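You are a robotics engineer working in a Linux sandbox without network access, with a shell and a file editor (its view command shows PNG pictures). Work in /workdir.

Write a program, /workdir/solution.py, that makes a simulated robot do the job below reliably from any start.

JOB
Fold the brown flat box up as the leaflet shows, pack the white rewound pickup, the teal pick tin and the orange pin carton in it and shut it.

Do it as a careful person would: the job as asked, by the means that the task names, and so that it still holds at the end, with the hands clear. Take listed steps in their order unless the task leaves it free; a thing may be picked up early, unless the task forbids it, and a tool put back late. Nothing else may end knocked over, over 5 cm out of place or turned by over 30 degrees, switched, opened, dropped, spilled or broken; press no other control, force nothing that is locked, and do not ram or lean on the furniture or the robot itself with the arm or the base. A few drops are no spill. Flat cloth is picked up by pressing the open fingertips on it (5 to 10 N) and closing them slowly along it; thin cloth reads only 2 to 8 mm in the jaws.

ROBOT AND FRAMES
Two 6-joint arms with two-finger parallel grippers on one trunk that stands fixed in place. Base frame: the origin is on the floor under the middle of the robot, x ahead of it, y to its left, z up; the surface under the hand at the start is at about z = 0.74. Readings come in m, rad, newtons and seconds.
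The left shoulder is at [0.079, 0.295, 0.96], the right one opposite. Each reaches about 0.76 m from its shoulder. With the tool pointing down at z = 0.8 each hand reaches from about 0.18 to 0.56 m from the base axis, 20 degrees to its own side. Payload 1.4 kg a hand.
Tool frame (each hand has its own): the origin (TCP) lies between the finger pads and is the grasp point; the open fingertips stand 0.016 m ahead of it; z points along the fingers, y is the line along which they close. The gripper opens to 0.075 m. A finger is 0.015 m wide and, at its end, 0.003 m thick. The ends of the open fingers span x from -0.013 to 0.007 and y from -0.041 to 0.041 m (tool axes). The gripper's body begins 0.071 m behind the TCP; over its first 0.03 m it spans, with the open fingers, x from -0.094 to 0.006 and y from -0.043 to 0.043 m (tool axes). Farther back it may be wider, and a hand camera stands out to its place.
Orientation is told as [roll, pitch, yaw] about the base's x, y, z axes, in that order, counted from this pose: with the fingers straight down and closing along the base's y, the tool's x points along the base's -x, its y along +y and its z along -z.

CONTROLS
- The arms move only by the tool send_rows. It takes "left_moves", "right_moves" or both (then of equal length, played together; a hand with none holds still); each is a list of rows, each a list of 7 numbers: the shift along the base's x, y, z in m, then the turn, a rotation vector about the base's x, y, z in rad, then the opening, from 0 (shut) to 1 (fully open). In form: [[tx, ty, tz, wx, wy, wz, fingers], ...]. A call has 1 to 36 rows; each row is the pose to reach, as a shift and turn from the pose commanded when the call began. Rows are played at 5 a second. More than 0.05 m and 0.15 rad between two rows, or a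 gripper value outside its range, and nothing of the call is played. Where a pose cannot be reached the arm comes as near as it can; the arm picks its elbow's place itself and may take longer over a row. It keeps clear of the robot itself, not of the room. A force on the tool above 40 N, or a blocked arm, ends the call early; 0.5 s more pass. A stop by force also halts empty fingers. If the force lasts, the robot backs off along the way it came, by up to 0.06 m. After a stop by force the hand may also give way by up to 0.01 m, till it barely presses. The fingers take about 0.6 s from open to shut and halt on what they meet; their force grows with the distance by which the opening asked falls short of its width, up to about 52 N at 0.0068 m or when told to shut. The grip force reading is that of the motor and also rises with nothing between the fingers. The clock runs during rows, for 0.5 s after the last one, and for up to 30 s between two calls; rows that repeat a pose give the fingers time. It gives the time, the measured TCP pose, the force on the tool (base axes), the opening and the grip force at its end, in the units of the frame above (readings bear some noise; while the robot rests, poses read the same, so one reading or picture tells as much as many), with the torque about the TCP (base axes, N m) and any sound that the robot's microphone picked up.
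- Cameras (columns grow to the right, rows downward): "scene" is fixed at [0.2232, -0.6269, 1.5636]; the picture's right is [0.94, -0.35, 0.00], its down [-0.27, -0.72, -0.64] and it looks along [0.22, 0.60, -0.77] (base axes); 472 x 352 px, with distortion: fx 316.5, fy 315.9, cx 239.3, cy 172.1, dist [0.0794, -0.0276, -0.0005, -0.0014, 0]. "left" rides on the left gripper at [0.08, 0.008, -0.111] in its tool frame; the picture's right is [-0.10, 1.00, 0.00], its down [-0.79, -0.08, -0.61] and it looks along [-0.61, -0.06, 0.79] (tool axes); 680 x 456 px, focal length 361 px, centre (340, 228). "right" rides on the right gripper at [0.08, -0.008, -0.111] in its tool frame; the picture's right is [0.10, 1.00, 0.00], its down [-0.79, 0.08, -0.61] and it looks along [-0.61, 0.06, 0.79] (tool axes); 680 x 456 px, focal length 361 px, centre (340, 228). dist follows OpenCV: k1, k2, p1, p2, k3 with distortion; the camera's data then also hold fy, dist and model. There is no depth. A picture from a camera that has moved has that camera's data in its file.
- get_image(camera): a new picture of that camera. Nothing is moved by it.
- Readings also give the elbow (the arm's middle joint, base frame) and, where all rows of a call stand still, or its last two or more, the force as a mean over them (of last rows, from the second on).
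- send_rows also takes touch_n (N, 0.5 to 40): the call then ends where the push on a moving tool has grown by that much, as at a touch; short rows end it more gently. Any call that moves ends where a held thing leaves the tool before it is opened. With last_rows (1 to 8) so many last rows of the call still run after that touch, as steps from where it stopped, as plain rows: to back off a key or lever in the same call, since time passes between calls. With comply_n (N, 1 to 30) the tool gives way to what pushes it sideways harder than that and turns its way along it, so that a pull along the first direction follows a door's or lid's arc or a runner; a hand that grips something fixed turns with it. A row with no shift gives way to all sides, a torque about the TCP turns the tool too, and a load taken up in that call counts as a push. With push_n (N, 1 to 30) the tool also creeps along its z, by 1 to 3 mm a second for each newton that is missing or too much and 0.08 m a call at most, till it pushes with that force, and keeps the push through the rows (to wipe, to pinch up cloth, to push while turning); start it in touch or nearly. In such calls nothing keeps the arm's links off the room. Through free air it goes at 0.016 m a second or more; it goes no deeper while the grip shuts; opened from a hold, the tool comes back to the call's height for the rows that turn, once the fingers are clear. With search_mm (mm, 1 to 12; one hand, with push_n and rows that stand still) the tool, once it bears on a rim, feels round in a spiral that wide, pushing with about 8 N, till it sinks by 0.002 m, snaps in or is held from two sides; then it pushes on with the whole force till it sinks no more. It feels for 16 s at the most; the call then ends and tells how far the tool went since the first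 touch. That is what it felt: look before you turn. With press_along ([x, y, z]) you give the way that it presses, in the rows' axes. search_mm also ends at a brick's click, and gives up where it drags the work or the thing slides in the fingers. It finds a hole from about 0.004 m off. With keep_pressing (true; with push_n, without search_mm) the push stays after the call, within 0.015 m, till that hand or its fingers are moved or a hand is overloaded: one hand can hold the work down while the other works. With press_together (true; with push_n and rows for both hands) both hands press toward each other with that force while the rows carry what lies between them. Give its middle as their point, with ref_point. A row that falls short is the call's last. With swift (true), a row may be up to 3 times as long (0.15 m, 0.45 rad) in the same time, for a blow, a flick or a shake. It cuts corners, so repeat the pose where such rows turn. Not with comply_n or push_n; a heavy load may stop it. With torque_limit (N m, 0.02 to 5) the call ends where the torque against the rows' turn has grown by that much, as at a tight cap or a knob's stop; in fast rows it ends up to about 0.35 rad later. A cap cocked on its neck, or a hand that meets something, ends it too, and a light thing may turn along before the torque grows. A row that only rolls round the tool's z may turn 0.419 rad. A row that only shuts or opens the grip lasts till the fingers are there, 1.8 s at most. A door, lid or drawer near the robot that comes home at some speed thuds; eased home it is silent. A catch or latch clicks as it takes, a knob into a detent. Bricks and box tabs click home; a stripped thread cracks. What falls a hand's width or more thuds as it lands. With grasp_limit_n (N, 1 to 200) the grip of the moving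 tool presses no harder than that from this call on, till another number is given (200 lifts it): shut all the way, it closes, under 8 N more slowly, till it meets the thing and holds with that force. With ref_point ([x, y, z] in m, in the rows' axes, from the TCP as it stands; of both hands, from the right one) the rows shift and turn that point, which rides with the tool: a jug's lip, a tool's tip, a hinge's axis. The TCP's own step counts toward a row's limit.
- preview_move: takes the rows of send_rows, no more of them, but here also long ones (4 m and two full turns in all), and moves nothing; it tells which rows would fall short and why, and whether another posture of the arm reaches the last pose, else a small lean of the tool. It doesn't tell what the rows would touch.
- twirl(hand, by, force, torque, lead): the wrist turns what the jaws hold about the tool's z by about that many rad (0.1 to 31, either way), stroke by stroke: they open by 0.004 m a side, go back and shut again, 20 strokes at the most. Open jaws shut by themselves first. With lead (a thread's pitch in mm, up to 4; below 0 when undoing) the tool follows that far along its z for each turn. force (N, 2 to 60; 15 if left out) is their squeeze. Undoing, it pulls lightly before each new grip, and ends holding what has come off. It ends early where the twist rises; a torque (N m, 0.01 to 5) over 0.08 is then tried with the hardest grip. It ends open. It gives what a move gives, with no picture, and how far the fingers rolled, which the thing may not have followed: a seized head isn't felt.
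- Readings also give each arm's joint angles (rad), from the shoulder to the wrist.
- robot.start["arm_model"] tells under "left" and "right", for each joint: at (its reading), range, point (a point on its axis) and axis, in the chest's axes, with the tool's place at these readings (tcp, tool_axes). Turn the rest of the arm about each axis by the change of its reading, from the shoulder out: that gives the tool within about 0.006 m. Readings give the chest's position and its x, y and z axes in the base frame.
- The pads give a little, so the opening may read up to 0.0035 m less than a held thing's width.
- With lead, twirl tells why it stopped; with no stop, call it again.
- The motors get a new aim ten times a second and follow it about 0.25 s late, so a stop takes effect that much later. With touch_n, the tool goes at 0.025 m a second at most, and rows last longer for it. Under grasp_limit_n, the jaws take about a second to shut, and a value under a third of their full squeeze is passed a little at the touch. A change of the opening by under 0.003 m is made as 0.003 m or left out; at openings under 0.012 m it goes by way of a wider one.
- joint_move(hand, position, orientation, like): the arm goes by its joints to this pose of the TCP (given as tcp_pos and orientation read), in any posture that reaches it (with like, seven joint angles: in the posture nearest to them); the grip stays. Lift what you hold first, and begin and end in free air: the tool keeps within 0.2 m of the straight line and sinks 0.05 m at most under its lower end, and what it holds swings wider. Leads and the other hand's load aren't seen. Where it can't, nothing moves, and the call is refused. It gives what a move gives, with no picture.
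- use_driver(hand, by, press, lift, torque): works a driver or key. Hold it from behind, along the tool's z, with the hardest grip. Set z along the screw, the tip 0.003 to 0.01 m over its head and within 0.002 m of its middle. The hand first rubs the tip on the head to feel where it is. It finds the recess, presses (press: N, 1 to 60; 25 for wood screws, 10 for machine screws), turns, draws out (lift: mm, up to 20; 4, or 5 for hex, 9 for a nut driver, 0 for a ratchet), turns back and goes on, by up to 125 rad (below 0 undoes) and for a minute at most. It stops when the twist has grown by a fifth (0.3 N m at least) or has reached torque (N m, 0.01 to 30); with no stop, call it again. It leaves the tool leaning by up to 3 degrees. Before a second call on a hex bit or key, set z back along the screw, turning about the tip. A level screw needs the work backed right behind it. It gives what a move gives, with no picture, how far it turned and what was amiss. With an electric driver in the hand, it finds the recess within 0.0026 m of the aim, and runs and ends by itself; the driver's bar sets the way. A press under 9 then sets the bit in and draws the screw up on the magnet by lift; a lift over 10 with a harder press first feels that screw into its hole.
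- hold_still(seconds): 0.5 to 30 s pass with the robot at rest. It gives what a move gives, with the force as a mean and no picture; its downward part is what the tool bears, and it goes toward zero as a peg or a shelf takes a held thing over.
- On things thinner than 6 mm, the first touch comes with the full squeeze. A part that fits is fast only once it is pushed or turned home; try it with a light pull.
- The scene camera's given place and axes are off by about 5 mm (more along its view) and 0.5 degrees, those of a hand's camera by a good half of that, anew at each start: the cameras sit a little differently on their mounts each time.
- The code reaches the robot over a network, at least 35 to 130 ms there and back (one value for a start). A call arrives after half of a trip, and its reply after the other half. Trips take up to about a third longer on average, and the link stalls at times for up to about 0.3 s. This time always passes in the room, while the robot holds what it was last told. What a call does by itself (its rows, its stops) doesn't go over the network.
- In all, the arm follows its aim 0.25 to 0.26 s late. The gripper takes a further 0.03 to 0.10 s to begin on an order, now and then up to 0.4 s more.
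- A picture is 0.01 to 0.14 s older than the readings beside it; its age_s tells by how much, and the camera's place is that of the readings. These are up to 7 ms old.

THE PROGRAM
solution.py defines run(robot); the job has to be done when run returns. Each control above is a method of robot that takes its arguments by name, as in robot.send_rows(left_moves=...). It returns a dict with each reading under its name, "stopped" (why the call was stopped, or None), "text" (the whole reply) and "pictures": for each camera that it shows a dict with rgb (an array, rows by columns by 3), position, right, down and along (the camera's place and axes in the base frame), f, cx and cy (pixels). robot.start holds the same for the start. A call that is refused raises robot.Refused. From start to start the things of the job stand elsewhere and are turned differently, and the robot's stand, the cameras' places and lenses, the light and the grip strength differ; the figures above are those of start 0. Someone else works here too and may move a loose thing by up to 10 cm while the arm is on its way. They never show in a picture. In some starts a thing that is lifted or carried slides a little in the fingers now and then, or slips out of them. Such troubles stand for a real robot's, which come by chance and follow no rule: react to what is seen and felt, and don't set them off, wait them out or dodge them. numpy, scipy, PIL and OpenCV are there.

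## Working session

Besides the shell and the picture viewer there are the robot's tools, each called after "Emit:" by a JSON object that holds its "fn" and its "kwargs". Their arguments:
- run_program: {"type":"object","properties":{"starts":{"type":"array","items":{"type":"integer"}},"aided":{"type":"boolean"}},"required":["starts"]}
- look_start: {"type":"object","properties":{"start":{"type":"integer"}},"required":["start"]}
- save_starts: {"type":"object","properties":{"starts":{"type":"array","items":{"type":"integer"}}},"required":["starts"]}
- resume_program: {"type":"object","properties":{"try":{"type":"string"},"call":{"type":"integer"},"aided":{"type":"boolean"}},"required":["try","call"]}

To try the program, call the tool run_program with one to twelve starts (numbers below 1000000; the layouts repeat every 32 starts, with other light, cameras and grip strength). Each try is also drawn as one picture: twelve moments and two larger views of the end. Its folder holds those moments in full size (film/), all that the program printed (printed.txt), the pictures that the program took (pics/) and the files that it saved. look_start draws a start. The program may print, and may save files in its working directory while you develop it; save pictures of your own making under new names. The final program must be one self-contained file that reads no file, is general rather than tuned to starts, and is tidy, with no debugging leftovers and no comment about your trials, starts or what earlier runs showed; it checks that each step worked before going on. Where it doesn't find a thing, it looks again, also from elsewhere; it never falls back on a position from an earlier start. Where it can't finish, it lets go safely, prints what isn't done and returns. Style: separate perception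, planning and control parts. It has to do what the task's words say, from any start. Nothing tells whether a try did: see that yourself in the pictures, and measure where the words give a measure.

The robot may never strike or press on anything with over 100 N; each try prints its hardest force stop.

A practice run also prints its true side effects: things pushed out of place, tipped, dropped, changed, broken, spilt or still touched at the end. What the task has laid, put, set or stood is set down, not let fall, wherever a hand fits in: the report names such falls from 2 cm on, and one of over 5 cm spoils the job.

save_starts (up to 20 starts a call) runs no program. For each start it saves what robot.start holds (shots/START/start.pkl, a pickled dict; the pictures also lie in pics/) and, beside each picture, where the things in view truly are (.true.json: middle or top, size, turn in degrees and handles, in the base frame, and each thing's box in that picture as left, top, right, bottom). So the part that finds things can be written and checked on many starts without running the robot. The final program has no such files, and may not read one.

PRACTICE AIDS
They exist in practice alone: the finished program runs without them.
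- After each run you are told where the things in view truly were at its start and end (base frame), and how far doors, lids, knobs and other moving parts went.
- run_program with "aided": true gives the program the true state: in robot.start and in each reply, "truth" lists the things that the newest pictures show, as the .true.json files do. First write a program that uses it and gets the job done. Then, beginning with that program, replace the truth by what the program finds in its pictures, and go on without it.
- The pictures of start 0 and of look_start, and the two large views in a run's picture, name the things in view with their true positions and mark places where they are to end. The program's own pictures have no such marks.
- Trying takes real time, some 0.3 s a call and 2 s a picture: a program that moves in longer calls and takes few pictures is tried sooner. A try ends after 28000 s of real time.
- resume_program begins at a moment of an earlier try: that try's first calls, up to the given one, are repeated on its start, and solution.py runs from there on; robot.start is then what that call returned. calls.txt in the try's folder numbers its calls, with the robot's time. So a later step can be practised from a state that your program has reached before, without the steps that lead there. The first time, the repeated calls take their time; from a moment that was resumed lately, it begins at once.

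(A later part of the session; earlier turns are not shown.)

```bash
cd /workdir; cat dev/p4_run.py
```

```text
from p3_job import *  # DEV
# ============================================================================
# The job, step by step
# ============================================================================

ATTEMPTS = 4
SET_TIME = 4.5
FULL_GRIP = 200
LATCHED = {"left side": 90, "right side": 90, "left front ear": 90, "right front ear": 90,
           "front": 89.5, "top": 81, "inner": 98}
SPRUNG_OPEN = {"back": 45, "lid": 46}
VIEWS = {"side": (70, 0, 150), "ears": (70, 0, 150), "catch": (70, -60, 165), "roll": (70, -60, 165),
         "wing": (70, 120, 150), "back": (110, 100, 185), "shut": (120, 0, 170)}
FOLDS = {  # step: for each of its folds, the angles that it may have and those at which it is done
    "side": {"{} side": ((0, 120), (78, 112)), "{} front ear": ((-60, 10), (-60, 10)), "{} back ear": ((-60, 10), (-60, 10))},
    "ears": {"{} side": ((60, 112), (82, 112)), "{} front ear": ((-60, 110), (72, 104)), "{} back ear": ((-60, 110), (70, 104))},
    "catch": {"front": ((0, 80), (36, 95))},
    "roll": {"front": ((0, 100), (82, 100)), "top": ((0, 100), (65, 100)), "inner": ((0, 110), (60, 110))},
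    "wing": {"{} wing": ((0, 124), (86, 124))},
    "back": {"back": ((0, 70), (30, 70)), "lid": ((-12, 20), (-20, 32)), "flap": ((0, 100), (52, 100))},
    "shut": {"back": ((20, 92), (80, 100)), "lid": ((-10, 96), (82, 110))},
}


def apart(first, second):
    """How far two poses of the box differ at its ends."""
    return np.linalg.norm(first[:2, 3] - second[:2, 3]) + 0.12 * abs(wrap(yaw_of(first) - yaw_of(second)))


class Job:
    def __init__(self, robot):
        self.rig = Rig(robot)
        self.chains = {hand: arm.chain for hand, arm in self.rig.arms.items()}
        self.box, self.table = None, None
        self.angles, self.last_seen, self.items, self.packed = {}, {}, {}, {}
        self.stages, self.tries = [], Counter()
        self.latched = False

    def note(self, *args):  # DEV
        pass  # DEV

    def ck(self, *args):  # DEV
        pass  # DEV

    def record(self, *args):  # DEV
        pass  # DEV

    @property
    def layout(self):
        return Layout(self.chains, self.table, self.items)

    # ---- Looking

    def survey(self):
        """Finds the blank, and from close views of it how each arm's true pose differs from its readings."""
        rig, all_round = self.rig, np.arange(0, 360, 5)
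        shots = [rig.shot_of(camera, picture) for camera, picture in rig.robot.start["pictures"].items()]
        rig.move(**{hand: [parked(hand)] for hand in HANDS}, step=0.045)
        guess = search_box(shots, on_table(0.4, 0.03, 0.0), {}, 0.26, all_round, 0.006)
        fits = []
        for hand in HANDS:
            for view in survey_views(self.chains[hand], hand, guess[:2, 3]):
                rig.move(**{hand: [view]}, step=0.04, rest=1)
                shot = rig.look(hand)
                if not fits:
                    guess = search_box([shot], guess, {}, 0.14, all_round, 0.006)
                seen = search_box([shot], guess, {}, 0.05, np.arange(-12, 13, 2))
                fits.append(BoxFit(shot, seen, {}, np.r_[[0.06] * 3, [0.02] * 3]))
            rig.move(**{hand: [parked(hand)]}, step=0.04)
        self.box, misfit = calibrate(rig, fits)
        print("fits", [(fit.count, round(fit.share, 2)) for fit in fits], misfit, self.box[:2, 3] / MM, yaw_of(self.box) / DEG)  # DEV
        shots = [fit.shot for fit in fits]
        for shot in shots:
            shot.camera = rig.arms[shot.hand].true_camera(shot)
        for name in ITEMS:
            self.spot(name, shots)
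        self.table = Table(shots, self.box, self.items)
        print("items", {name: (place[:2, 3] / MM).round() for name, place in self.items.items()}, self.table.edge)  # DEV

    def spot(self, name, shots):
        """Notes where an item lies on the table, if the pictures show it."""
        sightings = [sighting for shot in shots for sighting in sight(shot, name)
                     if np.abs(sighting.pose[:2, 3] - self.box[:2, 3]).max() < 0.42]
        if sightings:
            self.items[name] = min(sightings, key=lambda sighting: sighting.doubt).pose
        return bool(sightings)

    def inspect(self, hand, step, doubts=None):
        """Looks across the box and reads its pose and its folds anew, from another view if the first is poor."""
        doubts = {name: span for name, span in (doubts or {}).items() if not (self.latched and name in LATCHED)}
        loose = [name for name in self.angles if not (self.latched and name in LATCHED)]
        spot, guesses = np.array(VIEWS[step]), [self.last_seen] + [{**self.angles, **SPRUNG_OPEN}] * ("lid" in doubts)
        for looker, shift in ((hand, (0, 0, 0)), (hand, (40, 0, 60)), (OTHER[hand], (20, 0, 40))):
            if looker != hand:
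                self.stand_by(hand)
            view = box_view(self.chains[looker], looker, self.box, spot + shift, OPENING * (step == "shut"))
            self.rig.move(**{looker: [view]}, step=0.04, rest=1, grip=FULL_GRIP)
            shot = self.rig.look(looker)
            fit = read_box(shot, self.box, self.angles, loose, doubts)
            for angles in guesses:
                if fit.share < 0.9 and angles != self.angles:
                    fit = max(fit, read_box(shot, self.box, angles, loose, doubts), key=BoxFit.merit)
            self.record(step, loose, doubts, fit)  # DEV
            if looker != hand:
                self.stand_by(looker)
            if fit.count >= 40 and fit.share >= 0.55:
                break
        else:
            raise GiveUp("the box isn't to be seen")
        self.box = on_table(*fit.box[:2, 3], yaw_of(fit.box))
        self.angles.update({name: fit.angles[name] / DEG for name in doubts})
        self.last_seen = dict(self.angles)
        for name in list(self.items):
            self.spot(name, [shot])
        return shot

    def doubts(self, hand, step):
        """The folds that a step works on, with the angles that they may have."""
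        spans = {name.format(hand): span for name, (span, _) in FOLDS[step].items()}
        return {**spans, "lid": (-10, 70)} if step == "back" and self.angles.get("lid", 0) > 20 else spans

    def lacking(self, hand, step):
        """The folds of a step that aren't as they should be."""
        return [name.format(hand) for name, (_, (low, high)) in FOLDS[step].items()
                if not low <= self.angles.get(name.format(hand), 0) <= high]

    # ---- Getting ready for a step

    def stand_by(self, *hands):
        self.rig.move(**{hand: [Way(within_reach(self.chains[hand], ready_way(self.box, hand).pose, parked(hand).pose))]
                         for hand in hands}, step=0.04)

    def withdraw(self):
        """Lets go of whatever the hands hold or press, and takes them clear of the box."""
        rig = self.rig
        widths = {hand: min(arm.width + 14 * MM, OPENING) if arm.width > 1.5 * MM else 0.0 for hand, arm in rig.arms.items()}
        rig.move(**{hand: [Way(arm.tool, arm.grip * OPENING)] for hand, arm in rig.arms.items()}, strict=False)
        rig.move(**{hand: [Way(None, widths[hand])] for hand in HANDS}, rest=2, grip=FULL_GRIP, strict=False)
        for hand, arm in rig.arms.items():
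            below = TABLE_Z + 0.13 - apply(arm.tool, TIP)[2]
            if below > 0:
                back = backed_off(Way(arm.tool), 25)
                rig.move(**{hand: [back, raised(back, max(below / MM - 20, 0))]}, step=0.015, strict=False)
        self.stand_by(*HANDS)
        rig.settle()

    def sites(self, step, hand):
        return [role.site(self.chains, self.box) for role in roles_of(step, hand)]

    def arrange(self):
        """Takes the box to where the next stages are within reach, unless it lies well enough."""
        carriers = [hand for hand in HANDS if 70 < self.angles.get(hand + " side", 0) < 115]
        move = self.layout.best_place(self.box, self.angles, self.stages, carriers) if carriers else None
        if move:
            self.stand_by(*HANDS)
            self.carry(*move)

    def carry(self, goal, hand):
        """Draws the box over the mat by a standing side."""
        rig, grip = self.rig, roles_of("carry", hand)[0]
        print("carry", hand, goal[:2, 3] / MM, yaw_of(goal) / DEG)  # DEV
        self.inspect(hand, "side")
        site = grip.site(self.chains, self.box, goal)
        rig.move(**{hand: [carrying_way(site, hand, height, 40) for height in (110, 70, 22)]})
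        rig.move(**{hand: [carrying_way(site, hand, 22, 0)]}, rest=3, grip=25)
        self.note("gripped", hand)  # DEV
        sites = [Site(blend(self.box, goal, share), site.ease) for share in np.linspace(0, 1, 7)]
        rig.move(**{hand: [carrying_way(site, hand, 27, 0) for site in sites] + [carrying_way(sites[-1], hand, 22, 0)]},
                 step=0.012, swing=0.06, rest=1)
        self.note("drawn", hand)  # DEV
        rig.move(**{hand: [carrying_way(sites[-1], hand, height, 36) for height in (22, 22, 110)]}, grip=FULL_GRIP)
        self.box = goal
        self.stand_by(hand)

    def approach(self, step, hands, in_doubt):
        """Sees to it that the box lies where a step can be done, and gives the hand for it, which has had a look."""
        for _ in range(ATTEMPTS):
            self.arrange()
            layout, before = self.layout, self.box
            hand = min(hands, key=lambda hand: layout.step_costs(before[None], self.stages[0][0], hand)[0])
            self.stand_by(OTHER[hand])
            self.inspect(hand, step, self.doubts(hand, step) if in_doubt else {})
            if apart(before, self.box) < 15 * MM:
                break
        return hand

    # ---- Folding

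    def meet_edge(self, hand, panel, hold):
        """Sets the fingertips on the mat beside a flat panel and slides them against its edge.

        The panel's site takes on the height at which this hand finds the mat. Gives the fingertips' height in it.
        """
        rig, arm = self.rig, self.rig.arms[hand]
        rig.move(**{hand: [panel.sliding(11, 100), panel.sliding(11, 12)], hold.hand: [hold.over(100), hold.over(12)]})
        rig.move(**{hand: [panel.sliding(11, -4)], hold.hand: hold.set_down()[2:]}, step=0.008)
        self.note("touch", hand)  # DEV
        height, press = panel.tip(arm)[2], panel.PRESS
        if height > 7:
            raise Setback("the fingertips came down on something")
        if apply(panel.site.box, panel.tip(arm) * MM)[0] > self.table.edge + 4 * MM:
            panel.site, height = panel.site.lifted(height), 0.0
        counter = hold.down(-0.5 * press * panel.inward[:2])
        rig.move(**{hand: [panel.sliding(11, height, 0, 0.15 * press), panel.sliding(5, height, 3, 0.23 * press),
                           panel.sliding(0, height, press, 0.38 * press)], hold.hand: [hold.down()] * 2 + [counter]}, step=0.005)
        self.note("push", hand)  # DEV
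        for down in (0.15 * press, -1, -4):
            if panel.gap(arm) > 3:
                rig.move(**{hand: [panel.sliding(0, height, press, down)]})
                self.note("eased", hand)  # DEV
        if abs(panel.gap(arm)) > 7:
            raise Setback("the fingertips didn't meet the edge")
        return height

    def fold_flap(self, hand, kind):
        """Creases a flat side or wing far past upright, so that it springs back to upright."""
        site, held = self.sites(kind, hand)
        rig, flap, hold = self.rig, Flap(site, hand, kind), Hold(held, OTHER[hand], kind)
        if self.angles.get(f"{hand} {kind}", 0) < 11:
            self.meet_edge(hand, flap, hold)
            start = flap.place_of(rig.arms[hand])
            rig.move(**{hand: [flap.caught(start, angle) for angle in steps(0, flap.catch, 6)]}, rest=3)
            self.note("caught", hand)  # DEV
        else:
            rig.move(**{hand: [flap.sliding(11, 100), flap.sliding(11, 40)], hold.hand: hold.set_down()})
        rig.move(**{hand: flap.hook_and_turn(), hold.hand: [hold.down()]}, step=0.012)
        self.note("peak", hand)  # DEV
        rig.wait(SET_TIME)
        rig.move(**{hand: flap.let_back()})
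        rig.move(**{hold.hand: [hold.over(2), hold.over(85)]})
        self.stand_by(hold.hand)
        self.angles[f"{hand} {kind}"] = 0.58 * flap.peak
        if kind == "side":
            self.angles.update({hand + " front ear": -42, hand + " back ear": -42})

    def turn_ears(self, hand):
        rig, side, lacking = self.rig, SIDE_OF[hand], self.lacking(hand, "ears")
        if hand + " front ear" in lacking:
            site, held = self.sites("front ear", hand)
            hold, angle = Hold(held, OTHER[hand], "front ear"), self.angles[hand + " front ear"]
            rig.move(**{hand: [site.way((side * 125, -70, 100))], hold.hand: hold.set_down()})
            if angle < 14:
                self.ear_stroke(site, hand, "front first", angle - 12, 72, 10)
            self.ear_stroke(site, hand, "front second", max(angle - 12, 2), 148, 70)
            rig.move(**{hand: [site.way((side * 125, 0, 85))], hold.hand: [hold.over(2), hold.over(70)]})
        site, held = self.sites("back ear", hand)
        hold = Hold(held, OTHER[hand], "back ear")
        rig.move(**{hand: [site.way((side * 125, 0, 85))], hold.hand: hold.set_down()})
        if hand + " back ear" in lacking:
            self.ear_stroke(site, hand, "back", self.angles[hand + " back ear"] - 12, 143, 60)
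        nudge = [site.against(hand + " side", {hand + " side": angle}, (side * 128, 0), 0, (side * 20, 0), push)
                 for angle, push in ((70, 0), (94, 1.5))]
        rig.move(**{hand: [raised(nudge[0], 45), *nudge, nudge[1], nudge[0], raised(nudge[0], 50)]}, step=0.02)
        rig.move(**{hold.hand: [hold.over(2), hold.over(85)]})
        self.stand_by(hold.hand)
        self.angles.update({hand + " side": 90, hand + " front ear": 86, hand + " back ear": 84})

    def ear_stroke(self, site, hand, stroke, first, peak, last):
        start = ear_way(site, hand, stroke, first)
        self.rig.move(**{hand: [raised(start, 50), start] + [ear_way(site, hand, stroke, angle, 1.4)
                                                              for angle in steps(first + 10, peak, 14)]})
        self.note(stroke, hand)  # DEV
        if peak > 90:
            self.rig.wait(SET_TIME - 1)
        back = [ear_way(site, hand, stroke, angle) for angle in steps(peak - 15, last, 20)]
        self.rig.move(**{hand: back + [raised(back[-1], 50)]})

    def lift_front(self, hand):
        """Raises the front wall, its top and the inner wall as one, so that they stay about half way up."""
        site, held = self.sites("catch", hand)
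        rig, arm, front, hold = self.rig, self.rig.arms[hand], Front(site, hand), Hold(held, OTHER[hand], "catch")
        first = self.angles.get("front", 0)
        if first < 7:
            height = self.meet_edge(hand, front, hold)
            rig.move(**{hand: [front.sliding(0, height, *effort) for effort in ((2, 1), (2, 9), (front.PRESS, 9), (front.PRESS, 3))]})
            first, up = 0, front.tip(arm)[2]
< truncated lines 277-324 >
...astride(height, 0, 20)]}, rest=3, grip=grip)
                    heard = list(rig.heard); self.note(f"latch {grip}", hand); rig.heard = heard  # DEV
            if rig.clicks >= 2:
                break
        self.latched = rig.clicks >= 2
        rig.move(**{hand: [front.astride(height, 0), front.astride(height, 34), front.astride(height, 34), front.astride(100, 34)]},
                 grip=FULL_GRIP)
        self.note("front", hand)  # DEV

    def fold_back(self, hand):
        """Creases the back wall's foot and the lid's flap, while the other hand holds the front wall."""
        if self.angles.get("lid", 0) > 32:
            self.flatten_lid(hand)
        rig, holder, held = self.rig, OTHER[hand], self.sites("back", hand)[1]
        rig.move(**{holder: [clamp_way(held, holder, 100, 30), clamp_way(held, holder, 16, 30)]})
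        rig.move(**{holder: [clamp_way(held, holder, 16, 0)]}, rest=2)
        rig.move(**{holder: [clamp_way(held, holder, 16, 0, 8)]})
        if "back" in self.lacking(hand, "back"):
            self.raise_back(hand, Lid(Site(self.box), hand))
            self.inspect(hand, "back", {"back": FOLDS["back"]["back"][0]})
        if "back" not in self.lacking(hand, "back"):
            self.crease_flap(hand, Lid(Site(self.box), hand))
        rig.move(**{holder: [clamp_way(held, holder, 16, width) for width in (0, 30, 30)] + [clamp_way(held, holder, 100, 30)]})
        self.stand_by(holder)

    def raise_back(self, hand, lid):
        rig, first = self.rig, self.angles.get("back", 0)
        rig.move(**{hand: [raised(lid.by_wing(first, 34), 80), lid.by_wing(first, 34)]})
        rig.move(**{hand: [lid.by_wing(first, 0)]}, rest=3, grip=14)
        self.note("wing held", hand)  # DEV
        rig.move(**{hand: [lid.by_wing(angle, 0, 3) for angle in steps(first + 6, 102, 6)]})
        self.note("up", hand)  # DEV
        rig.wait(SET_TIME)
        rig.move(**{hand: [lid.by_wing(angle, 0) for angle in steps(95, 62, 8)]})
        rig.move(**{hand: [lid.by_wing(62, 30), lid.by_wing(62, 30), lid.by_wing(62, 30, out=60)]}, grip=FULL_GRIP)
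        self.note("let go", hand)  # DEV
        self.angles.update(back=46, lid=0)

    def crease_flap(self, hand, lid, peak=120):
        rig, back, bend = self.rig, self.angles["back"], self.angles.get("lid", 0)
        upright, rest = 90 - back - bend, 0.57 * peak
        rig.move(**{hand: [lid.by_flap(back, bend, upright + 20, 54, 70), lid.by_flap(back, bend, upright, 54, 45),
                           lid.by_flap(back, bend, upright, 54)]})
        rig.move(**{hand: [lid.by_flap(back, bend, upright, 0)]}, rest=3)
        self.note("pinched", hand)  # DEV
        rig.move(**{hand: [lid.by_flap(np.interp(angle, [upright, peak], [back, back - 10]), bend, angle, 0)
                           for angle in steps(upright + 10, peak, 10)]})
        self.note("peak", hand)  # DEV
        rig.wait(3)
        rig.move(**{hand: [lid.by_flap(back, bend, rest, width) for width in (0, 20, 20)] + [lid.by_flap(back, bend, rest, 20, 60)]})
        self.note("flap", hand)  # DEV
        self.angles.update(back=back - 4, flap=rest)

    # ---- Packing

    def find(self, name):
        """Looks over the table for an item: first where it was last seen, then round that and round the box."""
        last = self.items.get(name, self.box)[:3, 3]
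        ring = [(0, 0, 0), (0, 0.1, 0), (0, -0.1, 0), (0.1, 0, 0), (-0.1, 0, 0)]
        points = [last + shift for shift in ring] + [self.box[:3, 3] + 2.4 * np.array(shift) for shift in ring[:4]]
        for point in points:
            hand = min(HANDS, key=lambda hand: np.linalg.norm((point - self.chains[hand].points[0])[:2]))
            self.rig.move(**{OTHER[hand]: [parked(OTHER[hand])]}, step=0.04)
            self.rig.move(**{hand: [table_view(self.chains[hand], hand, point)]}, step=0.04, rest=1)
            shot = self.rig.look(hand)
            if self.spot_in_box(name, shot) or self.spot(name, [shot]):
                return
        raise GiveUp(f"the {name} isn't to be found")

    def spot_in_box(self, name, shot):
        """Notes an item as packed if the picture shows it on the box's floor."""
        for sighting in sight(shot, name, TABLE_Z + CARD):
            place = inverse(self.box) @ sighting.pose
            if np.all(np.abs(place[:2, 3]) < (0.09, 0.05)):
                print("  in box", name, place[:2, 3] / MM, yaw_of(place) / DEG, sighting.doubt / MM)  # DEV
                self.packed[name] = place
                self.items.pop(name, None)
        return name in self.packed

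    def plan_packing(self, name):
        others = {other: place for other, place in self.items.items() if other != name}
        packed = {other: self.box @ place for other, place in self.packed.items()}
        packing = Packing(Layout(self.chains, self.table, others), self.box, self.angles, name, packed)
        return packing, *packing.plan(self.items[name])

    def pack(self, name):
        for attempt in range(ATTEMPTS + 1):
            try:
                if attempt or name not in self.items:
                    self.find(name)
                if name not in self.packed and attempt < ATTEMPTS:
                    self.ck(f"{name}_{attempt}")  # DEV
                    self.pick_and_put(name)
                if name in self.packed:
                    return
            except Setback as trouble:
                print(f"{name}: {trouble}")
                self.note("setback", *HANDS)  # DEV
                self.withdraw()
        raise GiveUp(f"the {name} can't be packed")

    def pick_and_put(self, name):
        rig = self.rig
        packing, hand, width, pick, put, route = self.plan_packing(name)
        wide = min(width + packing.PICK_PLAY, OPENING)
        rig.move(**{OTHER[hand]: [parked(OTHER[hand])]}, step=0.04)
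        self.stand_by(hand)
        rig.move(**{hand: [Way(within_reach(self.chains[hand], pose(110 * MM * Z) @ pick, parked(hand).pose), wide)]}, rest=1)
        before = self.items[name]
        if not self.spot(name, [rig.look(hand)]) or np.linalg.norm((self.items[name] - before)[:2, 3]) > 25 * MM:
            raise Setback("it isn't where it was")
        print(name, hand, (self.items[name] - before)[:2, 3] / MM)  # DEV
        packing, hand, width, pick, put, route = self.plan_packing(name)
        arm, wide = rig.arms[hand], min(width + packing.PICK_PLAY, OPENING)
        rig.move(**{hand: [raised(Way(pick, wide), 70), raised(Way(pick, wide), 20)]})
        rig.move(**{hand: [Way(pick, wide)]}, step=0.008, rest=1)
        rig.move(**{hand: [Way(pick, 0.0)]}, rest=4, grip=18)
        self.note("picked", hand)  # DEV
        if not -5 * MM < arm.width - width < 3 * MM:
            raise Setback("the jaws didn't shut on it as they should")
        rig.move(**{hand: [Way(tool, 0.0) for tool in route]}, retries=0, rest=1)
        self.note("over", hand)  # DEV
        rig.move(**{hand: [raised(Way(put, 0.0), 12)]}, step=0.015, retries=0)
        rig.move(**{hand: [Way(put, 0.0, -2 * Z)]}, step=0.006, retries=0, rest=1)
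        self.note("put", hand)  # DEV
        loose = Way(put, arm.width + packing.PUT_PLAY + 2 * MM)
        rig.move(**{hand: [loose, loose, loose, raised(loose, 25), raised(loose, 90)]}, step=0.02)
        self.items[name] = packing.slot
        self.spot_in_box(name, self.inspect(hand, "side"))
        self.note("packed", hand)  # DEV

    # ---- Shutting

    def hold_corner(self, hand):
        """The other hand presses on the box's front corner."""
        corner = Hold(self.sites("shut", hand)[1], OTHER[hand], "shut")
        self.rig.move(**{corner.hand: corner.set_down()})
        self.note("held", corner.hand)  # DEV
        if not corner.bears(self.rig.arms[corner.hand]):
            raise Setback("the holding fingers missed the box's corner")
        return corner

    def shut(self, hand):
        rig, lid, corner = self.rig, Lid(Site(self.box), hand), self.hold_corner(hand)
        back, bend, flap = self.angles["back"], self.angles["lid"], self.angles["flap"]
        start = lid.pushed_over(back, bend, flap, gap=14)
        upright = min(bend + (90 - back) * (0.25 if bend < 10 else 0.55), 56)
        rig.move(**{hand: [backed_off(start, 70), start]})
        rig.move(**{hand: [lid.pushed_over(angle, np.interp(angle, [back, 90], [bend, upright]), flap,
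                                           np.interp(angle, [back, 90], [0, 2.3])) for angle in steps(back, 90, 7)],
                    corner.hand: [corner.down(), corner.down(), corner.down((0, 2))]})
        self.note("upright", hand, corner.hand)  # DEV
        rig.move(**{hand: [lid.pushed_over(90, angle, flap, 2.3) for angle in steps(upright, 56, 6)],
                    corner.hand: [corner.down((0, 2))] * 3 + [corner.down()]}, rest=1)
        self.note("over", hand, corner.hand)  # DEV
        self.ck("over")  # DEV
        if not corner.bears(rig.arms[corner.hand]):
            raise Setback("the holding fingers slid off the box's corner")
        self.tuck(hand, lid, corner)
        self.stand_by(corner.hand)
        self.angles.update(back=88, lid=94)

    def flatten_lid(self, hand):
        """Takes the crease out of a lid that has sprung open again, since it would close before the back wall is up."""
        rig, lid, corner = self.rig, Lid(Site(self.box), hand), self.hold_corner(hand)
        back, bend, flap = self.angles["back"], self.angles["lid"], self.angles["flap"]
        start = lid.pushed_back(back, bend, flap, gap=14)
        rig.move(**{hand: [backed_off(start, 60), start]
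                    + [lid.pushed_back(back * share, bend * share, flap, 2) for share in steps(1, 0, 0.1)]
                    + [lid.pushed_back(0, 0, flap, 6)]})
        self.note("flat", hand)  # DEV
        rig.wait(SET_TIME)
        back_up = [lid.pushed_back(angle, angle, flap, gap=angle / 2) for angle in steps(0, 18, 6)]
        rig.move(**{hand: back_up + [backed_off(back_up[-1], 70)]})
        rig.move(**{corner.hand: corner.lift_off(10, 50)})
        self.stand_by(corner.hand)
        self.note("let go", hand)  # DEV
        self.angles.update(back=8, lid=10)
        self.inspect(hand, "back")

    def tuck(self, hand, lid, corner):
        """Bends the flap in with one fingertip till it is over the inside, lowers it there and presses the lid."""
        rig, arm = self.rig, self.rig.arms[hand]
        angle, spot = lid.touched(arm)
        rest, inward = self.angles["flap"], 1.5
        rig.move(**{hand: [lid.tucking(spot, angle, flap, np.interp(flap, [rest, 118], [-1.4, inward]))
                           for flap in steps(rest - 4, 118, 7)]}, step=0.01, grip=20)
        for lid_angle in (angle, 64, 68, 72, 76):
            self.note(f"bent {lid.lag(arm):.1f} {inward:.1f}", hand)  # DEV
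            if lid_angle == 64:
                rig.move(**{corner.hand: corner.lift_off(10, 50)})
            inward = np.clip(inward + 0.2 * lid.lag(arm), -2, 5)
            rig.move(**{hand: [lid.tucking(spot, lid_angle, 118, inward)]})
        self.note(f"dipped {lid.lag(arm):.1f}", hand)  # DEV
        width = arm.grip * OPENING / MM
        rig.move(**{hand: [lid.pressed(spot, lid_angle, tilt, width + wider, (0, -4))
                           for lid_angle, tilt, wider in ((77, 18, 5), (79, 10, 11), (82, 3, 17))]}, step=0.01, swing=0.06)
        self.note("peeled", hand)  # DEV
        rig.move(**{hand: [lid.pressed(spot, 86, -3, 62, (0, -4)), lid.pressed(spot, 90, -7, 62, (0, -10))]}, step=0.01)
        self.note("pressed", hand)  # DEV
        rig.wait(SET_TIME + 1)
        rest = lid.pressed(spot, 90, -7, 62)
        rig.move(**{hand: [rest, raised(rest, 12), raised(rest, 70)]}, step=0.01)
        self.note("shut", hand)  # DEV

    # ---- The whole job

    def begin(self):
        self.survey()
        first = self.layout.better_hand(self.box, "side", "carry")
        self.stages = [(("side",), (first,)), (("side",), (OTHER[first],)),
                       *[(("front ear", "back ear"), (hand,)) for hand in HANDS], (("catch",), HANDS), (("roll",), HANDS),
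                       *[(("wing",), (hand,)) for hand in HANDS], (("back",), HANDS), (("shut",), HANDS)]

    def next_stage(self):
        """Does the first stage that is left and looks whether it worked; if not, it stays first."""
        stage = (first, *_), hands = self.stages[0]
        step = "ears" if first == "front ear" else first
        if self.tries[stage] >= ATTEMPTS:
            raise GiveUp(f"the step '{step}' fails")
        for name in Packing.PLACES if step == "shut" else ():
            if name not in self.packed:
                self.pack(name)
        try:
            hand = self.approach(step, hands, in_doubt=self.tries[stage] > 0)
            if self.tries[stage] == 0 or self.lacking(hand, step):
                if self.undone_before(step):
                    self.stages.insert(0, ((self.undone_before(step),), HANDS))
                    return
                print(step, hand, self.tries[stage])  # DEV
                self.ck(f"{step}{len(self.stages)}_{self.tries[stage]}")  # DEV
                self.ACTIONS[step](self, hand)
                self.inspect(hand, step, self.doubts(hand, step))
            if self.lacking(hand, step):
                print(f"{step}: not yet as it should be: {', '.join(self.lacking(hand, step))}")
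            else:
                self.stages.pop(0)
        except Setback as trouble:
            print(f"{step}: {trouble}")
            self.note("setback", *HANDS)  # DEV
            self.withdraw()
        self.tries[stage] += 1

    def undone_before(self, step):
        """The earlier step that a failed try at this one has undone, if any."""
        front, back, lid = (self.angles.get(name, 0) for name in ("front", "back", "lid"))
        if step == "roll" and front < 28:
            return "catch"
        if step == "shut" and back < 75 and (back < 26 or lid > 32):
            return "back"
        return None

    ACTIONS = {"side": lambda job, hand: job.fold_flap(hand, "side"), "ears": turn_ears, "catch": lift_front,
               "roll": roll_front, "wing": lambda job, hand: job.fold_flap(hand, "wing"), "back": fold_back, "shut": shut}

    def left_to_do(self):
        steps = [steps[0] for steps, _ in self.stages] if self.box is not None else ["all"]
        return ", ".join(steps + [f"pack the {name}" for name in ITEMS if name not in self.packed])

    def finish(self):
        """Takes the hands clear of everything."""
        if self.box is not None:
            self.withdraw()
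        self.rig.move(**{hand: [parked(hand)] for hand in HANDS}, step=0.04, strict=False)


def run(robot):
    job = Job(robot)
    try:
        job.begin()
        while job.stages:
            job.next_stage()
        print("The box is folded, packed and shut.")
    except (GiveUp, Setback, robot.Refused) as trouble:
        print(f"Giving up: {trouble}. Not done: {job.left_to_do()}.")
    job.finish()
```

```bash
cd /workdir; sed -n 272,330p dev/p4_run.py
```

```text
        first = self.angles.get("front", 0)
        if first < 7:
            height = self.meet_edge(hand, front, hold)
            rig.move(**{hand: [front.sliding(0, height, *effort) for effort in ((2, 1), (2, 9), (front.PRESS, 9), (front.PRESS, 3))]})
            first, up = 0, front.tip(arm)[2]
        else:
            up = -5
            start = front.caught(first, up, 0, 12)
            rig.move(**{hand: [raised(start, 80), start], hold.hand: hold.set_down()})
            rig.move(**{hand: [front.caught(first, up, 0, 2), front.caught(first, up)],
                        hold.hand: [hold.down(-0.5 * front.PRESS * front.inward[:2])]}, step=0.008)
        self.note("hooked", hand)  # DEV
        rig.move(**{hand: [front.caught(angle, up) for angle in (*steps(first, first + 15, 3), *steps(first + 21, 86, 6))]})
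        self.note("up", hand)  # DEV
        if abs(front.gap(arm)) > 12:
            raise Setback("the finger lost the inner wall's edge")
        rig.wait(SET_TIME - 1)
        away = front.caught(48, up, 0, 14)
        rig.move(**{hand: [front.caught(angle, up, 5) for angle in (74, 62, 48)] + [front.caught(48, up, 0), away, raised(away, 70)],
                    hold.hand: [hold.down()]})
        rig.move(**{hold.hand: [hold.over(2), hold.over(90)]})
        self.stand_by(hold.hand)
        self.angles["front"] = 46

    def roll_front(self, hand):
        site, held = self.sites("roll", hand)
        rig, side, front, hold = self.rig, SIDE_OF[hand], Front(site, hand), Hold(held, OTHER[hand], "roll")
        first = min(self.angles["front"] - 6, 40)
        start = front.pushed_up(first)
        rig.move(**{hand: [raised(start, 85), start], hold.hand: hold.set_down()})
        rig.move(**{hand: [front.pushed_up(angle, np.interp(angle, [40, 75], [0, 2.5])) for angle in steps(first + 7, 88, 8)]
                    + [front.rolled(roll, 5) for roll in steps(10, 50, 10)]
                    + [front.rolled(roll, 6, 6) for roll in steps(60, 100, 10)]})
        self.note("rolled", hand)  # DEV
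        rig.move(**{hold.hand: [hold.over(2), hold.over(15), hold.over(55, (-side * 20, 14)), hold.over(80, (-side * 90, 24))]})
        rig.move(**{hand: [front.rolled(roll, 7, 2) for roll in steps(110, 130, 10)]})
        self.note("r130", hand)  # DEV
        self.ck("r130")  # DEV
        self.latch_front(hand, front)
        self.stand_by(hold.hand)
        self.angles.update(LATCHED)

    def latch_front(self, hand, front):
        """The jaws squeeze the tabs over their slots, then ease off while pressing down so that the tabs drop in."""
        rig, arm = self.rig, self.rig.arms[hand]
        rig.move(**{hand: [front.rolled(roll, 2, -2) for roll in steps(140, 160, 10)]})
        height, rig.heard = front.site.tip_of(arm)[2], []
        for _ in range(6):
            rig.move(**{hand: [front.astride(height + 2, 14), front.astride(height + 6, 0)]}, rest=4, grip=FULL_GRIP)
            heard = list(rig.heard); self.note("squeeze", hand); rig.heard = heard  # DEV
            for grip in (22, 15, 10) if arm.width < 10 * MM else ():
                if rig.clicks < 2:
                    rig.move(**{hand: [front.astride(height, 0, 20)]}, rest=3, grip=grip)
                    heard = list(rig.heard); self.note(f"latch {grip}", hand); rig.heard = heard  # DEV
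            if rig.clicks >= 2:
                break
        self.latched = rig.clicks >= 2
        rig.move(**{hand: [front.astride(height, 0), front.astride(height, 34), front.astride(height, 34), front.astride(100, 34)]},
                 grip=FULL_GRIP)
```

```bash
cd /workdir; sed -n 1,300p dev/p3_job.py
```

```text
from p2_ctl import *  # DEV
# ============================================================================
# Planning: hand paths in the box's frame, in mm, degrees and newtons
# ============================================================================

SIDE_OF = {"left": -1, "right": 1}
OTHER = {"left": "right", "right": "left"}
SHUT_FINGERS = finger_edges()
UPRIGHT = 91.0


def cos_sin(degrees):
    return np.cos(degrees * DEG), np.sin(degrees * DEG)


def parked(hand):
    side = SIDE_OF[hand]
    return Way(hand_pose((0.29, -side * 0.32, 0.94), side * 0.3), 0.0)


def within_reach(chain, view, resort):
    """The pose nearest to a view, on the way to a comfortable one, that the arm reaches."""
    poses = [blend(view, resort, share) for share in np.arange(0, 1.01, 0.05)]
    return poses[int(np.argmax(chain.slack(np.array(poses)) > 0.015))]


def survey_views(chain, hand, centre):
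    """Views of the blank and of the table round it, in postures that differ in every joint."""
    out = -SIDE_OF[hand]
    x, y = np.clip(centre[0], 0.35, 0.47), centre[1]
    views = [hand_pose((x - 0.07, y + out * 0.03, 0.92)),
             hand_pose((x - 0.06, y + out * 0.03, 0.87), -out * 0.3, (-0.35, 0)),
             hand_pose((x - 0.04, y - out * 0.04, 0.87), out * 0.7, (0, out * 0.3)),
             hand_pose((x - 0.03, y + out * 0.10, 0.89), -out * 0.9, (0, out * 0.15)),
             hand_pose((x + 0.03, y + out * 0.08, 0.89), -out * 1.5),
             hand_pose((x - 0.10, y + out * 0.19, 0.92), -out * 0.1, (0.3, 0))]
    return [Way(within_reach(chain, view, hand_pose((0.33, out * 0.2, 0.9))), OPENING) for view in views]


def box_view(chain, hand, box, spot, width=0.0):
    """A view across the box from the hand's own side, with the fingertips at a spot (mm)."""
    out = -SIDE_OF[hand]
    tip = apply(box, np.array(spot) * MM * (-out * np.sign(-box[1, 0]), 1, 1))
    view = hand_pose(tip, wrap(yaw_of(box) + np.pi / 2, np.pi) - out * np.pi / 2)
    return Way(within_reach(chain, view, hand_pose((0.34, out * 0.15, tip[2]), -out * 1.0)), width)


def table_view(chain, hand, point):
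    """A view of the table round a point."""
    outward = unit((point - chain.points[0]) * (1, 1, 0))
    view = hand_pose((*(point - 0.03 * outward)[:2], TABLE_Z + 0.18), np.arctan2(outward[1], outward[0]))
    resort = hand_pose((*(chain.points[0] + 0.33 * outward)[:2], TABLE_Z + 0.18), yaw_of(view) + np.pi, -0.2 * outward[:2])
    return Way(within_reach(chain, view, resort), 0.0)


class Site:
    """The box's place, with an extra lean of the hand toward its shoulder for a longer reach."""

    def __init__(self, box, ease=(0.0, 0.0)):
        self.box, self.ease = box, np.array(ease, float)

    def way(self, tip, heading=0.0, lean=(0.0, 0.0), effort=(0.0, 0.0, 0.0), width=0.0, finger=0.0, tilt=0.0):
        """A waypoint for a fingertip. At heading 0 the fingers' slanted edges face the lid.

        After its lean, the hand's top is tilted toward the box's front.
        """
        tip = np.array(tip) * MM
        hand = about(tip, tilt * DEG * X) @ hand_pose(tip, (heading + 90) * DEG, (self.ease + lean) * DEG, finger * MM)
        return Way(self.box @ hand, width * MM, self.box[:3, :3] @ np.array(effort, float))

    def lifted(self, height):
        return Site(pose(height * MM * Z) @ self.box, self.ease)

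    def tip_of(self, arm, finger=0.0):
        return apply(inverse(self.box) @ arm.tool, TIP + finger * MM * Y) / MM

    def against(self, name, angles, spot, heading=0.0, lean=(0.0, 0.0), push=0.0, gap=0.0):
        """The shut fingers on a panel's outer face, with their tips over a spot of the flat blank."""
        frame = panel_frames({key: angle * DEG for key, angle in angles.items()})[name]
        tip, inward = apply(frame, np.array([*spot, 0.0]) * MM) / MM, frame[:3, 2]
        fingers = apply(self.way(tip, heading, lean).pose, SHUT_FINGERS)
        shift = min(outer_gap(name, self.box @ frame, fingers) / MM, 0.0) - gap
        return self.way(tip + shift * inward, heading, lean, push * inward)


def raised(way, height):
    return Way(pose(height * MM * Z) @ way.pose, way.width, way.effort)


def steps(first, last, size):
    return np.linspace(first, last, int(round(abs(last - first) / size)) + 1)


class Hold:
    """The other hand's shut fingers, which press the box on the mat and lean away from the working hand."""

    SPOTS = {  # step: spot, force, heading, lean outward and forward
        "side": ((50, 0, 2), 17, 0, (20, 0)),
        "front ear": ((55, 140, 2), 12, 0, (20, -10)),
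        "back ear": ((55, -10, 2), 12, 0, (20, 0)),
        "catch": ((30, 2, 2), 17, 30, (28, 0)),
        "roll": ((40, 16, 2), 16, 32, (25, 0)),
        "wing": ((50, 150, 2), 17, 0, (20, -22)),
        "shut": ((84, -49, 47), 14, -56, (37, -10)),
    }

    def __init__(self, site, hand, step):
        (x, y, self.level), self.force, heading, lean = self.SPOTS[step]
        side = SIDE_OF[hand]
        self.site, self.hand, self.spot = site, hand, np.array([side * x, y])
        self.heading, self.lean = side * heading, (side * lean[0], lean[1])

    def over(self, height, shift=(0.0, 0.0)):
        return self.site.way((*(self.spot + shift), height), self.heading, self.lean)

    def down(self, counter=(0.0, 0.0)):
        return self.site.way((*self.spot, self.level), self.heading, self.lean, (*counter, -self.force))

    def set_down(self):
        """They touch before they press, since the told pose of a pressing hand lies aside of its true one."""
        return [self.over(100), self.over(self.level + 10), self.over(self.level - 2), self.down()]

    def lift_off(self, *outward):
        side = SIDE_OF[self.hand]
        return [self.over(self.level)] + [self.over(self.level + 1.2 * shift, (side * shift, 0)) for shift in outward]

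    def bears(self, arm):
        return self.site.tip_of(arm)[2] > self.level - 14


class Flap:
    """A side or a wing that lies flat, to be folded up and over by one hand's shut fingers."""

    KINDS = {  # hinge, depth, the crease's moment, the angle at which the catch ends, the peak, the usual lean
        "side": ((96.5, 0), 43.4, 180, 42, 160, 0),
        "wing": ((92, 166), 35.5, 220, 54, 166, -22),
    }
    PRESS = 13.0

    def __init__(self, site, hand, kind):
        hinge, self.depth, self.moment, self.catch, self.peak, lean = self.KINDS[kind]
        self.site, self.lean = site, np.array([0, lean])
        self.hinge, self.inward = np.array([SIDE_OF[hand] * hinge[0], hinge[1], 1.5]), -SIDE_OF[hand] * X

    def way(self, ahead, up, lean=0.0, effort=(0.0, 0.0)):
        return self.site.way(self.hinge + ahead * self.inward + up * Z, 0.0, self.lean - lean * self.inward[:2],
                             effort[0] * self.inward + effort[1] * Z)

    def tip(self, arm):
        return self.site.tip_of(arm)

    def place_of(self, arm):
        offset = self.tip(arm) - self.hinge
        return offset @ self.inward, offset[2]

    def gap(self, arm):
        """How far the fingertips are short of where they would be if they pressed on the flat panel's edge."""
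        return 3.5 - self.depth - self.place_of(arm)[0]

    def sliding(self, gap, up, press=0.0, down=0.0):
        """The upright fingers beside the flat panel's edge."""
        return self.way(3.5 - self.depth - gap, up, 0, (press, -down))

    def caught(self, start, angle):
        """The free edge sticks to the fingertips by friction and goes with them along its arc."""
        c, s = cos_sin(angle)
        lift, press = self.moment / self.depth * min(1.0, angle / 20), self.PRESS - 1
        return self.way(start[0] + self.depth * (1 - c), start[1] + self.depth * s, 0,
                        (press * c + lift * s, lift * c - press * s))

    def on_edge(self, angle, press, share=1.0, lean=28.0, above_tip=8.0):
        """The free edge rests on the leaning fingers' face, pressed toward the hinge so that it doesn't slip."""
        (c, s), (lean_c, lean_s) = cos_sin(angle), cos_sin(lean)
        half, lift = 2.5 + 0.16 * above_tip, share * self.moment / self.depth
        return self.way(-self.depth * c - 1.5 * s + above_tip * lean_s - half * lean_c,
                        self.depth * s - 1.5 * c - above_tip * lean_c - half * lean_s,
                        lean, (lift * s + press * c, lift * c - press * s))

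    def on_face(self, angle, push=0.0):
        """The fingertips push on the outer face."""
        c, s = cos_sin(angle)
        lean, radius = np.interp(angle, [80, 110], [28, 10]), self.depth - 9
        stand_off = 1.5 + 2.5 * abs(cos_sin(angle + lean - 90)[0])
        return self.way(-radius * c - stand_off * s, radius * s - stand_off * c, lean, (push * s, push * c))

    def hook_and_turn(self):
        """Gets under the edge that stays raised after the catch, and takes it far past upright."""
        push = 0.65 * self.moment / (self.depth - 9)
        return ([self.sliding(11, 0.6 * self.depth), self.way(-self.depth - 10, 4, 28), self.on_edge(16, 0, 0)]
                + [self.on_edge(angle, np.interp(angle, [20, 65], [6, 0])) for angle in steps(20, 75, 7)]
                + [self.on_face(angle, push) for angle in steps(80, 130, 12)]
                + [self.on_face(angle, np.interp(angle, [130, self.peak], [4, 14])) for angle in steps(135, self.peak, 6)])

    def let_back(self):
        return [self.on_face(angle) for angle in steps(self.peak - 10, 70, 20)] + [self.way(-25, 75, 20)]


def ear_way(site, hand, stroke, angle, push=0.0):
    """The shut fingers low on a standing ear, leaning away from it so that they don't tilt the side.

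    The wrist can't follow a front ear in one go, so that takes a first and a second stroke.
    """
    side, end = SIDE_OF[hand], stroke.split()[0]
    if end == "back":
        heading, lean = 0.0, (side * np.interp(angle, [60, 120], [24, -4]), 0.0)
    else:
        c, s = cos_sin(max(angle, 0))
        heading = -side * np.clip(angle, 0, 40) if stroke == "front first" else side * min(180 - angle, 130)
        slope = 20 if stroke == "front first" else np.interp(angle, [2, 20, 50, 90], [35, 30, 18, 14])
        lean = (side * slope * c, -slope * s)
    return site.against(f"{hand} {end} ear", {f"{hand} side": 88, f"{hand} {end} ear": angle},
                        (side * 108, 91 if end == "back" else -92), heading, lean, push)


class Front:
    """The front wall with its top and the inner wall, which are raised together and then rolled in."""

    HINGE, MOMENT, RADIUS = -56.6, 330.0, 75.0
    PRESS, JAWS = 7.0, 72.0

    def __init__(self, site, hand):
        self.site, self.side = site, SIDE_OF[hand]
        self.inward = -self.side * X

    def by_edge(self, angle, gap, up, effort):
        """The pad of the outer finger faces the inner wall's side edge, so much above it.

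        The hand is nearly upright for the first bite; after that it is canted so that the other finger stays off the card.
        """
        (c, s), cant = cos_sin(angle), np.interp(angle, [2, 12], [6, 17]) - min(up, 0)
        tip = (self.side * (91.7 + gap - 0.33 * effort[0]), self.HINGE - 6 - self.RADIUS * c + up * s, self.RADIUS * s + up * c)
        return self.site.way(tip, -self.side * (3 + cant * s), (self.side * cant * c, 0),
                             np.array(effort) * (-self.side, 1, 1), self.JAWS, -self.side * self.JAWS / 2)

    def tip(self, arm):
        return self.site.tip_of(arm, -self.side * self.JAWS / 2)

    def gap(self, arm):
        """How far that pad is short of where it would be if it pressed on the edge."""
        return self.side * self.tip(arm)[0] - 87.0

    def sliding(self, gap, up, press=0.0, down=0.0):
        return raised(self.by_edge(0, gap, 0, (press, 0, -down)), up)

    def caught(self, angle, up, press=PRESS, away=0.0):
        """The edge sticks to the pad and goes with it along its arc."""
        c, s = cos_sin(angle)
        lift = 0.8 * self.MOMENT / self.RADIUS * min(1.0, angle / 14) * (press > 0)
        return self.by_edge(angle, away, up, (press, lift * s, lift * c))

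    def behind(self, y, z, effort=(0.0, 0.0), width=0.0):
        """The jaws across the wall, with the tip of the finger that is nearer to the lid at a point."""
        return self.site.way((self.side * 36, y, z), self.side * 90, (self.side * 20, 0), (0, *effort), width,
                             -self.side * width / 2)

    def pushed_up(self, angle, push=0.0):
        c, s = cos_sin(angle)
        return self.behind(self.HINGE - 91 * c - 1.5 * s - 4.7, 91 * s - 1.5 * c - 12, (push * s, push * c))

    def rolled(self, roll, push, slack=None):
        """A fingertip on the inner wall's face. With slack, the other finger is that far from the front wall."""
        top = min(max(roll / 2, roll - 12), 90)
        frame = panel_frames({"front": 91 * DEG, "top": top * DEG, "inner": (roll - top) * DEG})["inner"]
        _, y, z = apply(frame, np.array([0, -139.5, 0]) * MM) / MM
        y -= 2.5 * np.clip((100 - roll) / 20, 0, 1)
        effort = push * frame[1:3, 2] * (np.clip((90 - roll) / 30, 0, 1), 1)
        return self.behind(y, z, effort, 0.0 if slack is None else max(0.0, y + 58.1 + slack))

    def astride(self, z, width, down_force=0.0):
        return self.behind(-53.2 + width / 2, z, (0, -down_force), width)


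def clamp_way(site, hand, height, width, down_force=0.0):
    """The jaws across the finished front wall, near the hand's own end of it."""
    side = SIDE_OF[hand]
    return site.way((side * 62, -53.2, height), side * 90, (side * 28, 0), (0, 0, -down_force), width)


def carrying_way(site, hand, height, width):
    """The jaws across the standing side that is at the hand's own end of the box."""
    return site.way((SIDE_OF[hand] * 96.5, 8, height), width=width)


def ready_way(box, hand):
    """Beside the box and well above it, from where the hand can go to any step."""
    return Site(box).way((SIDE_OF[hand] * 190, -20, 125), 0, (SIDE_OF[hand] * 15, -8))


def folded(name, point, **angles):
    """Where a point of the flat blank goes when the given folds are made."""
    return apply(panel_frames({key: angle * DEG for key, angle in angles.items()})[name], np.array(point) * MM) / MM


def backed_off(way, distance):
    return Way(way.pose @ pose(-distance * MM * Z), way.width, way.effort)


class Lid:
    """The back wall with the lid and its flap."""
```

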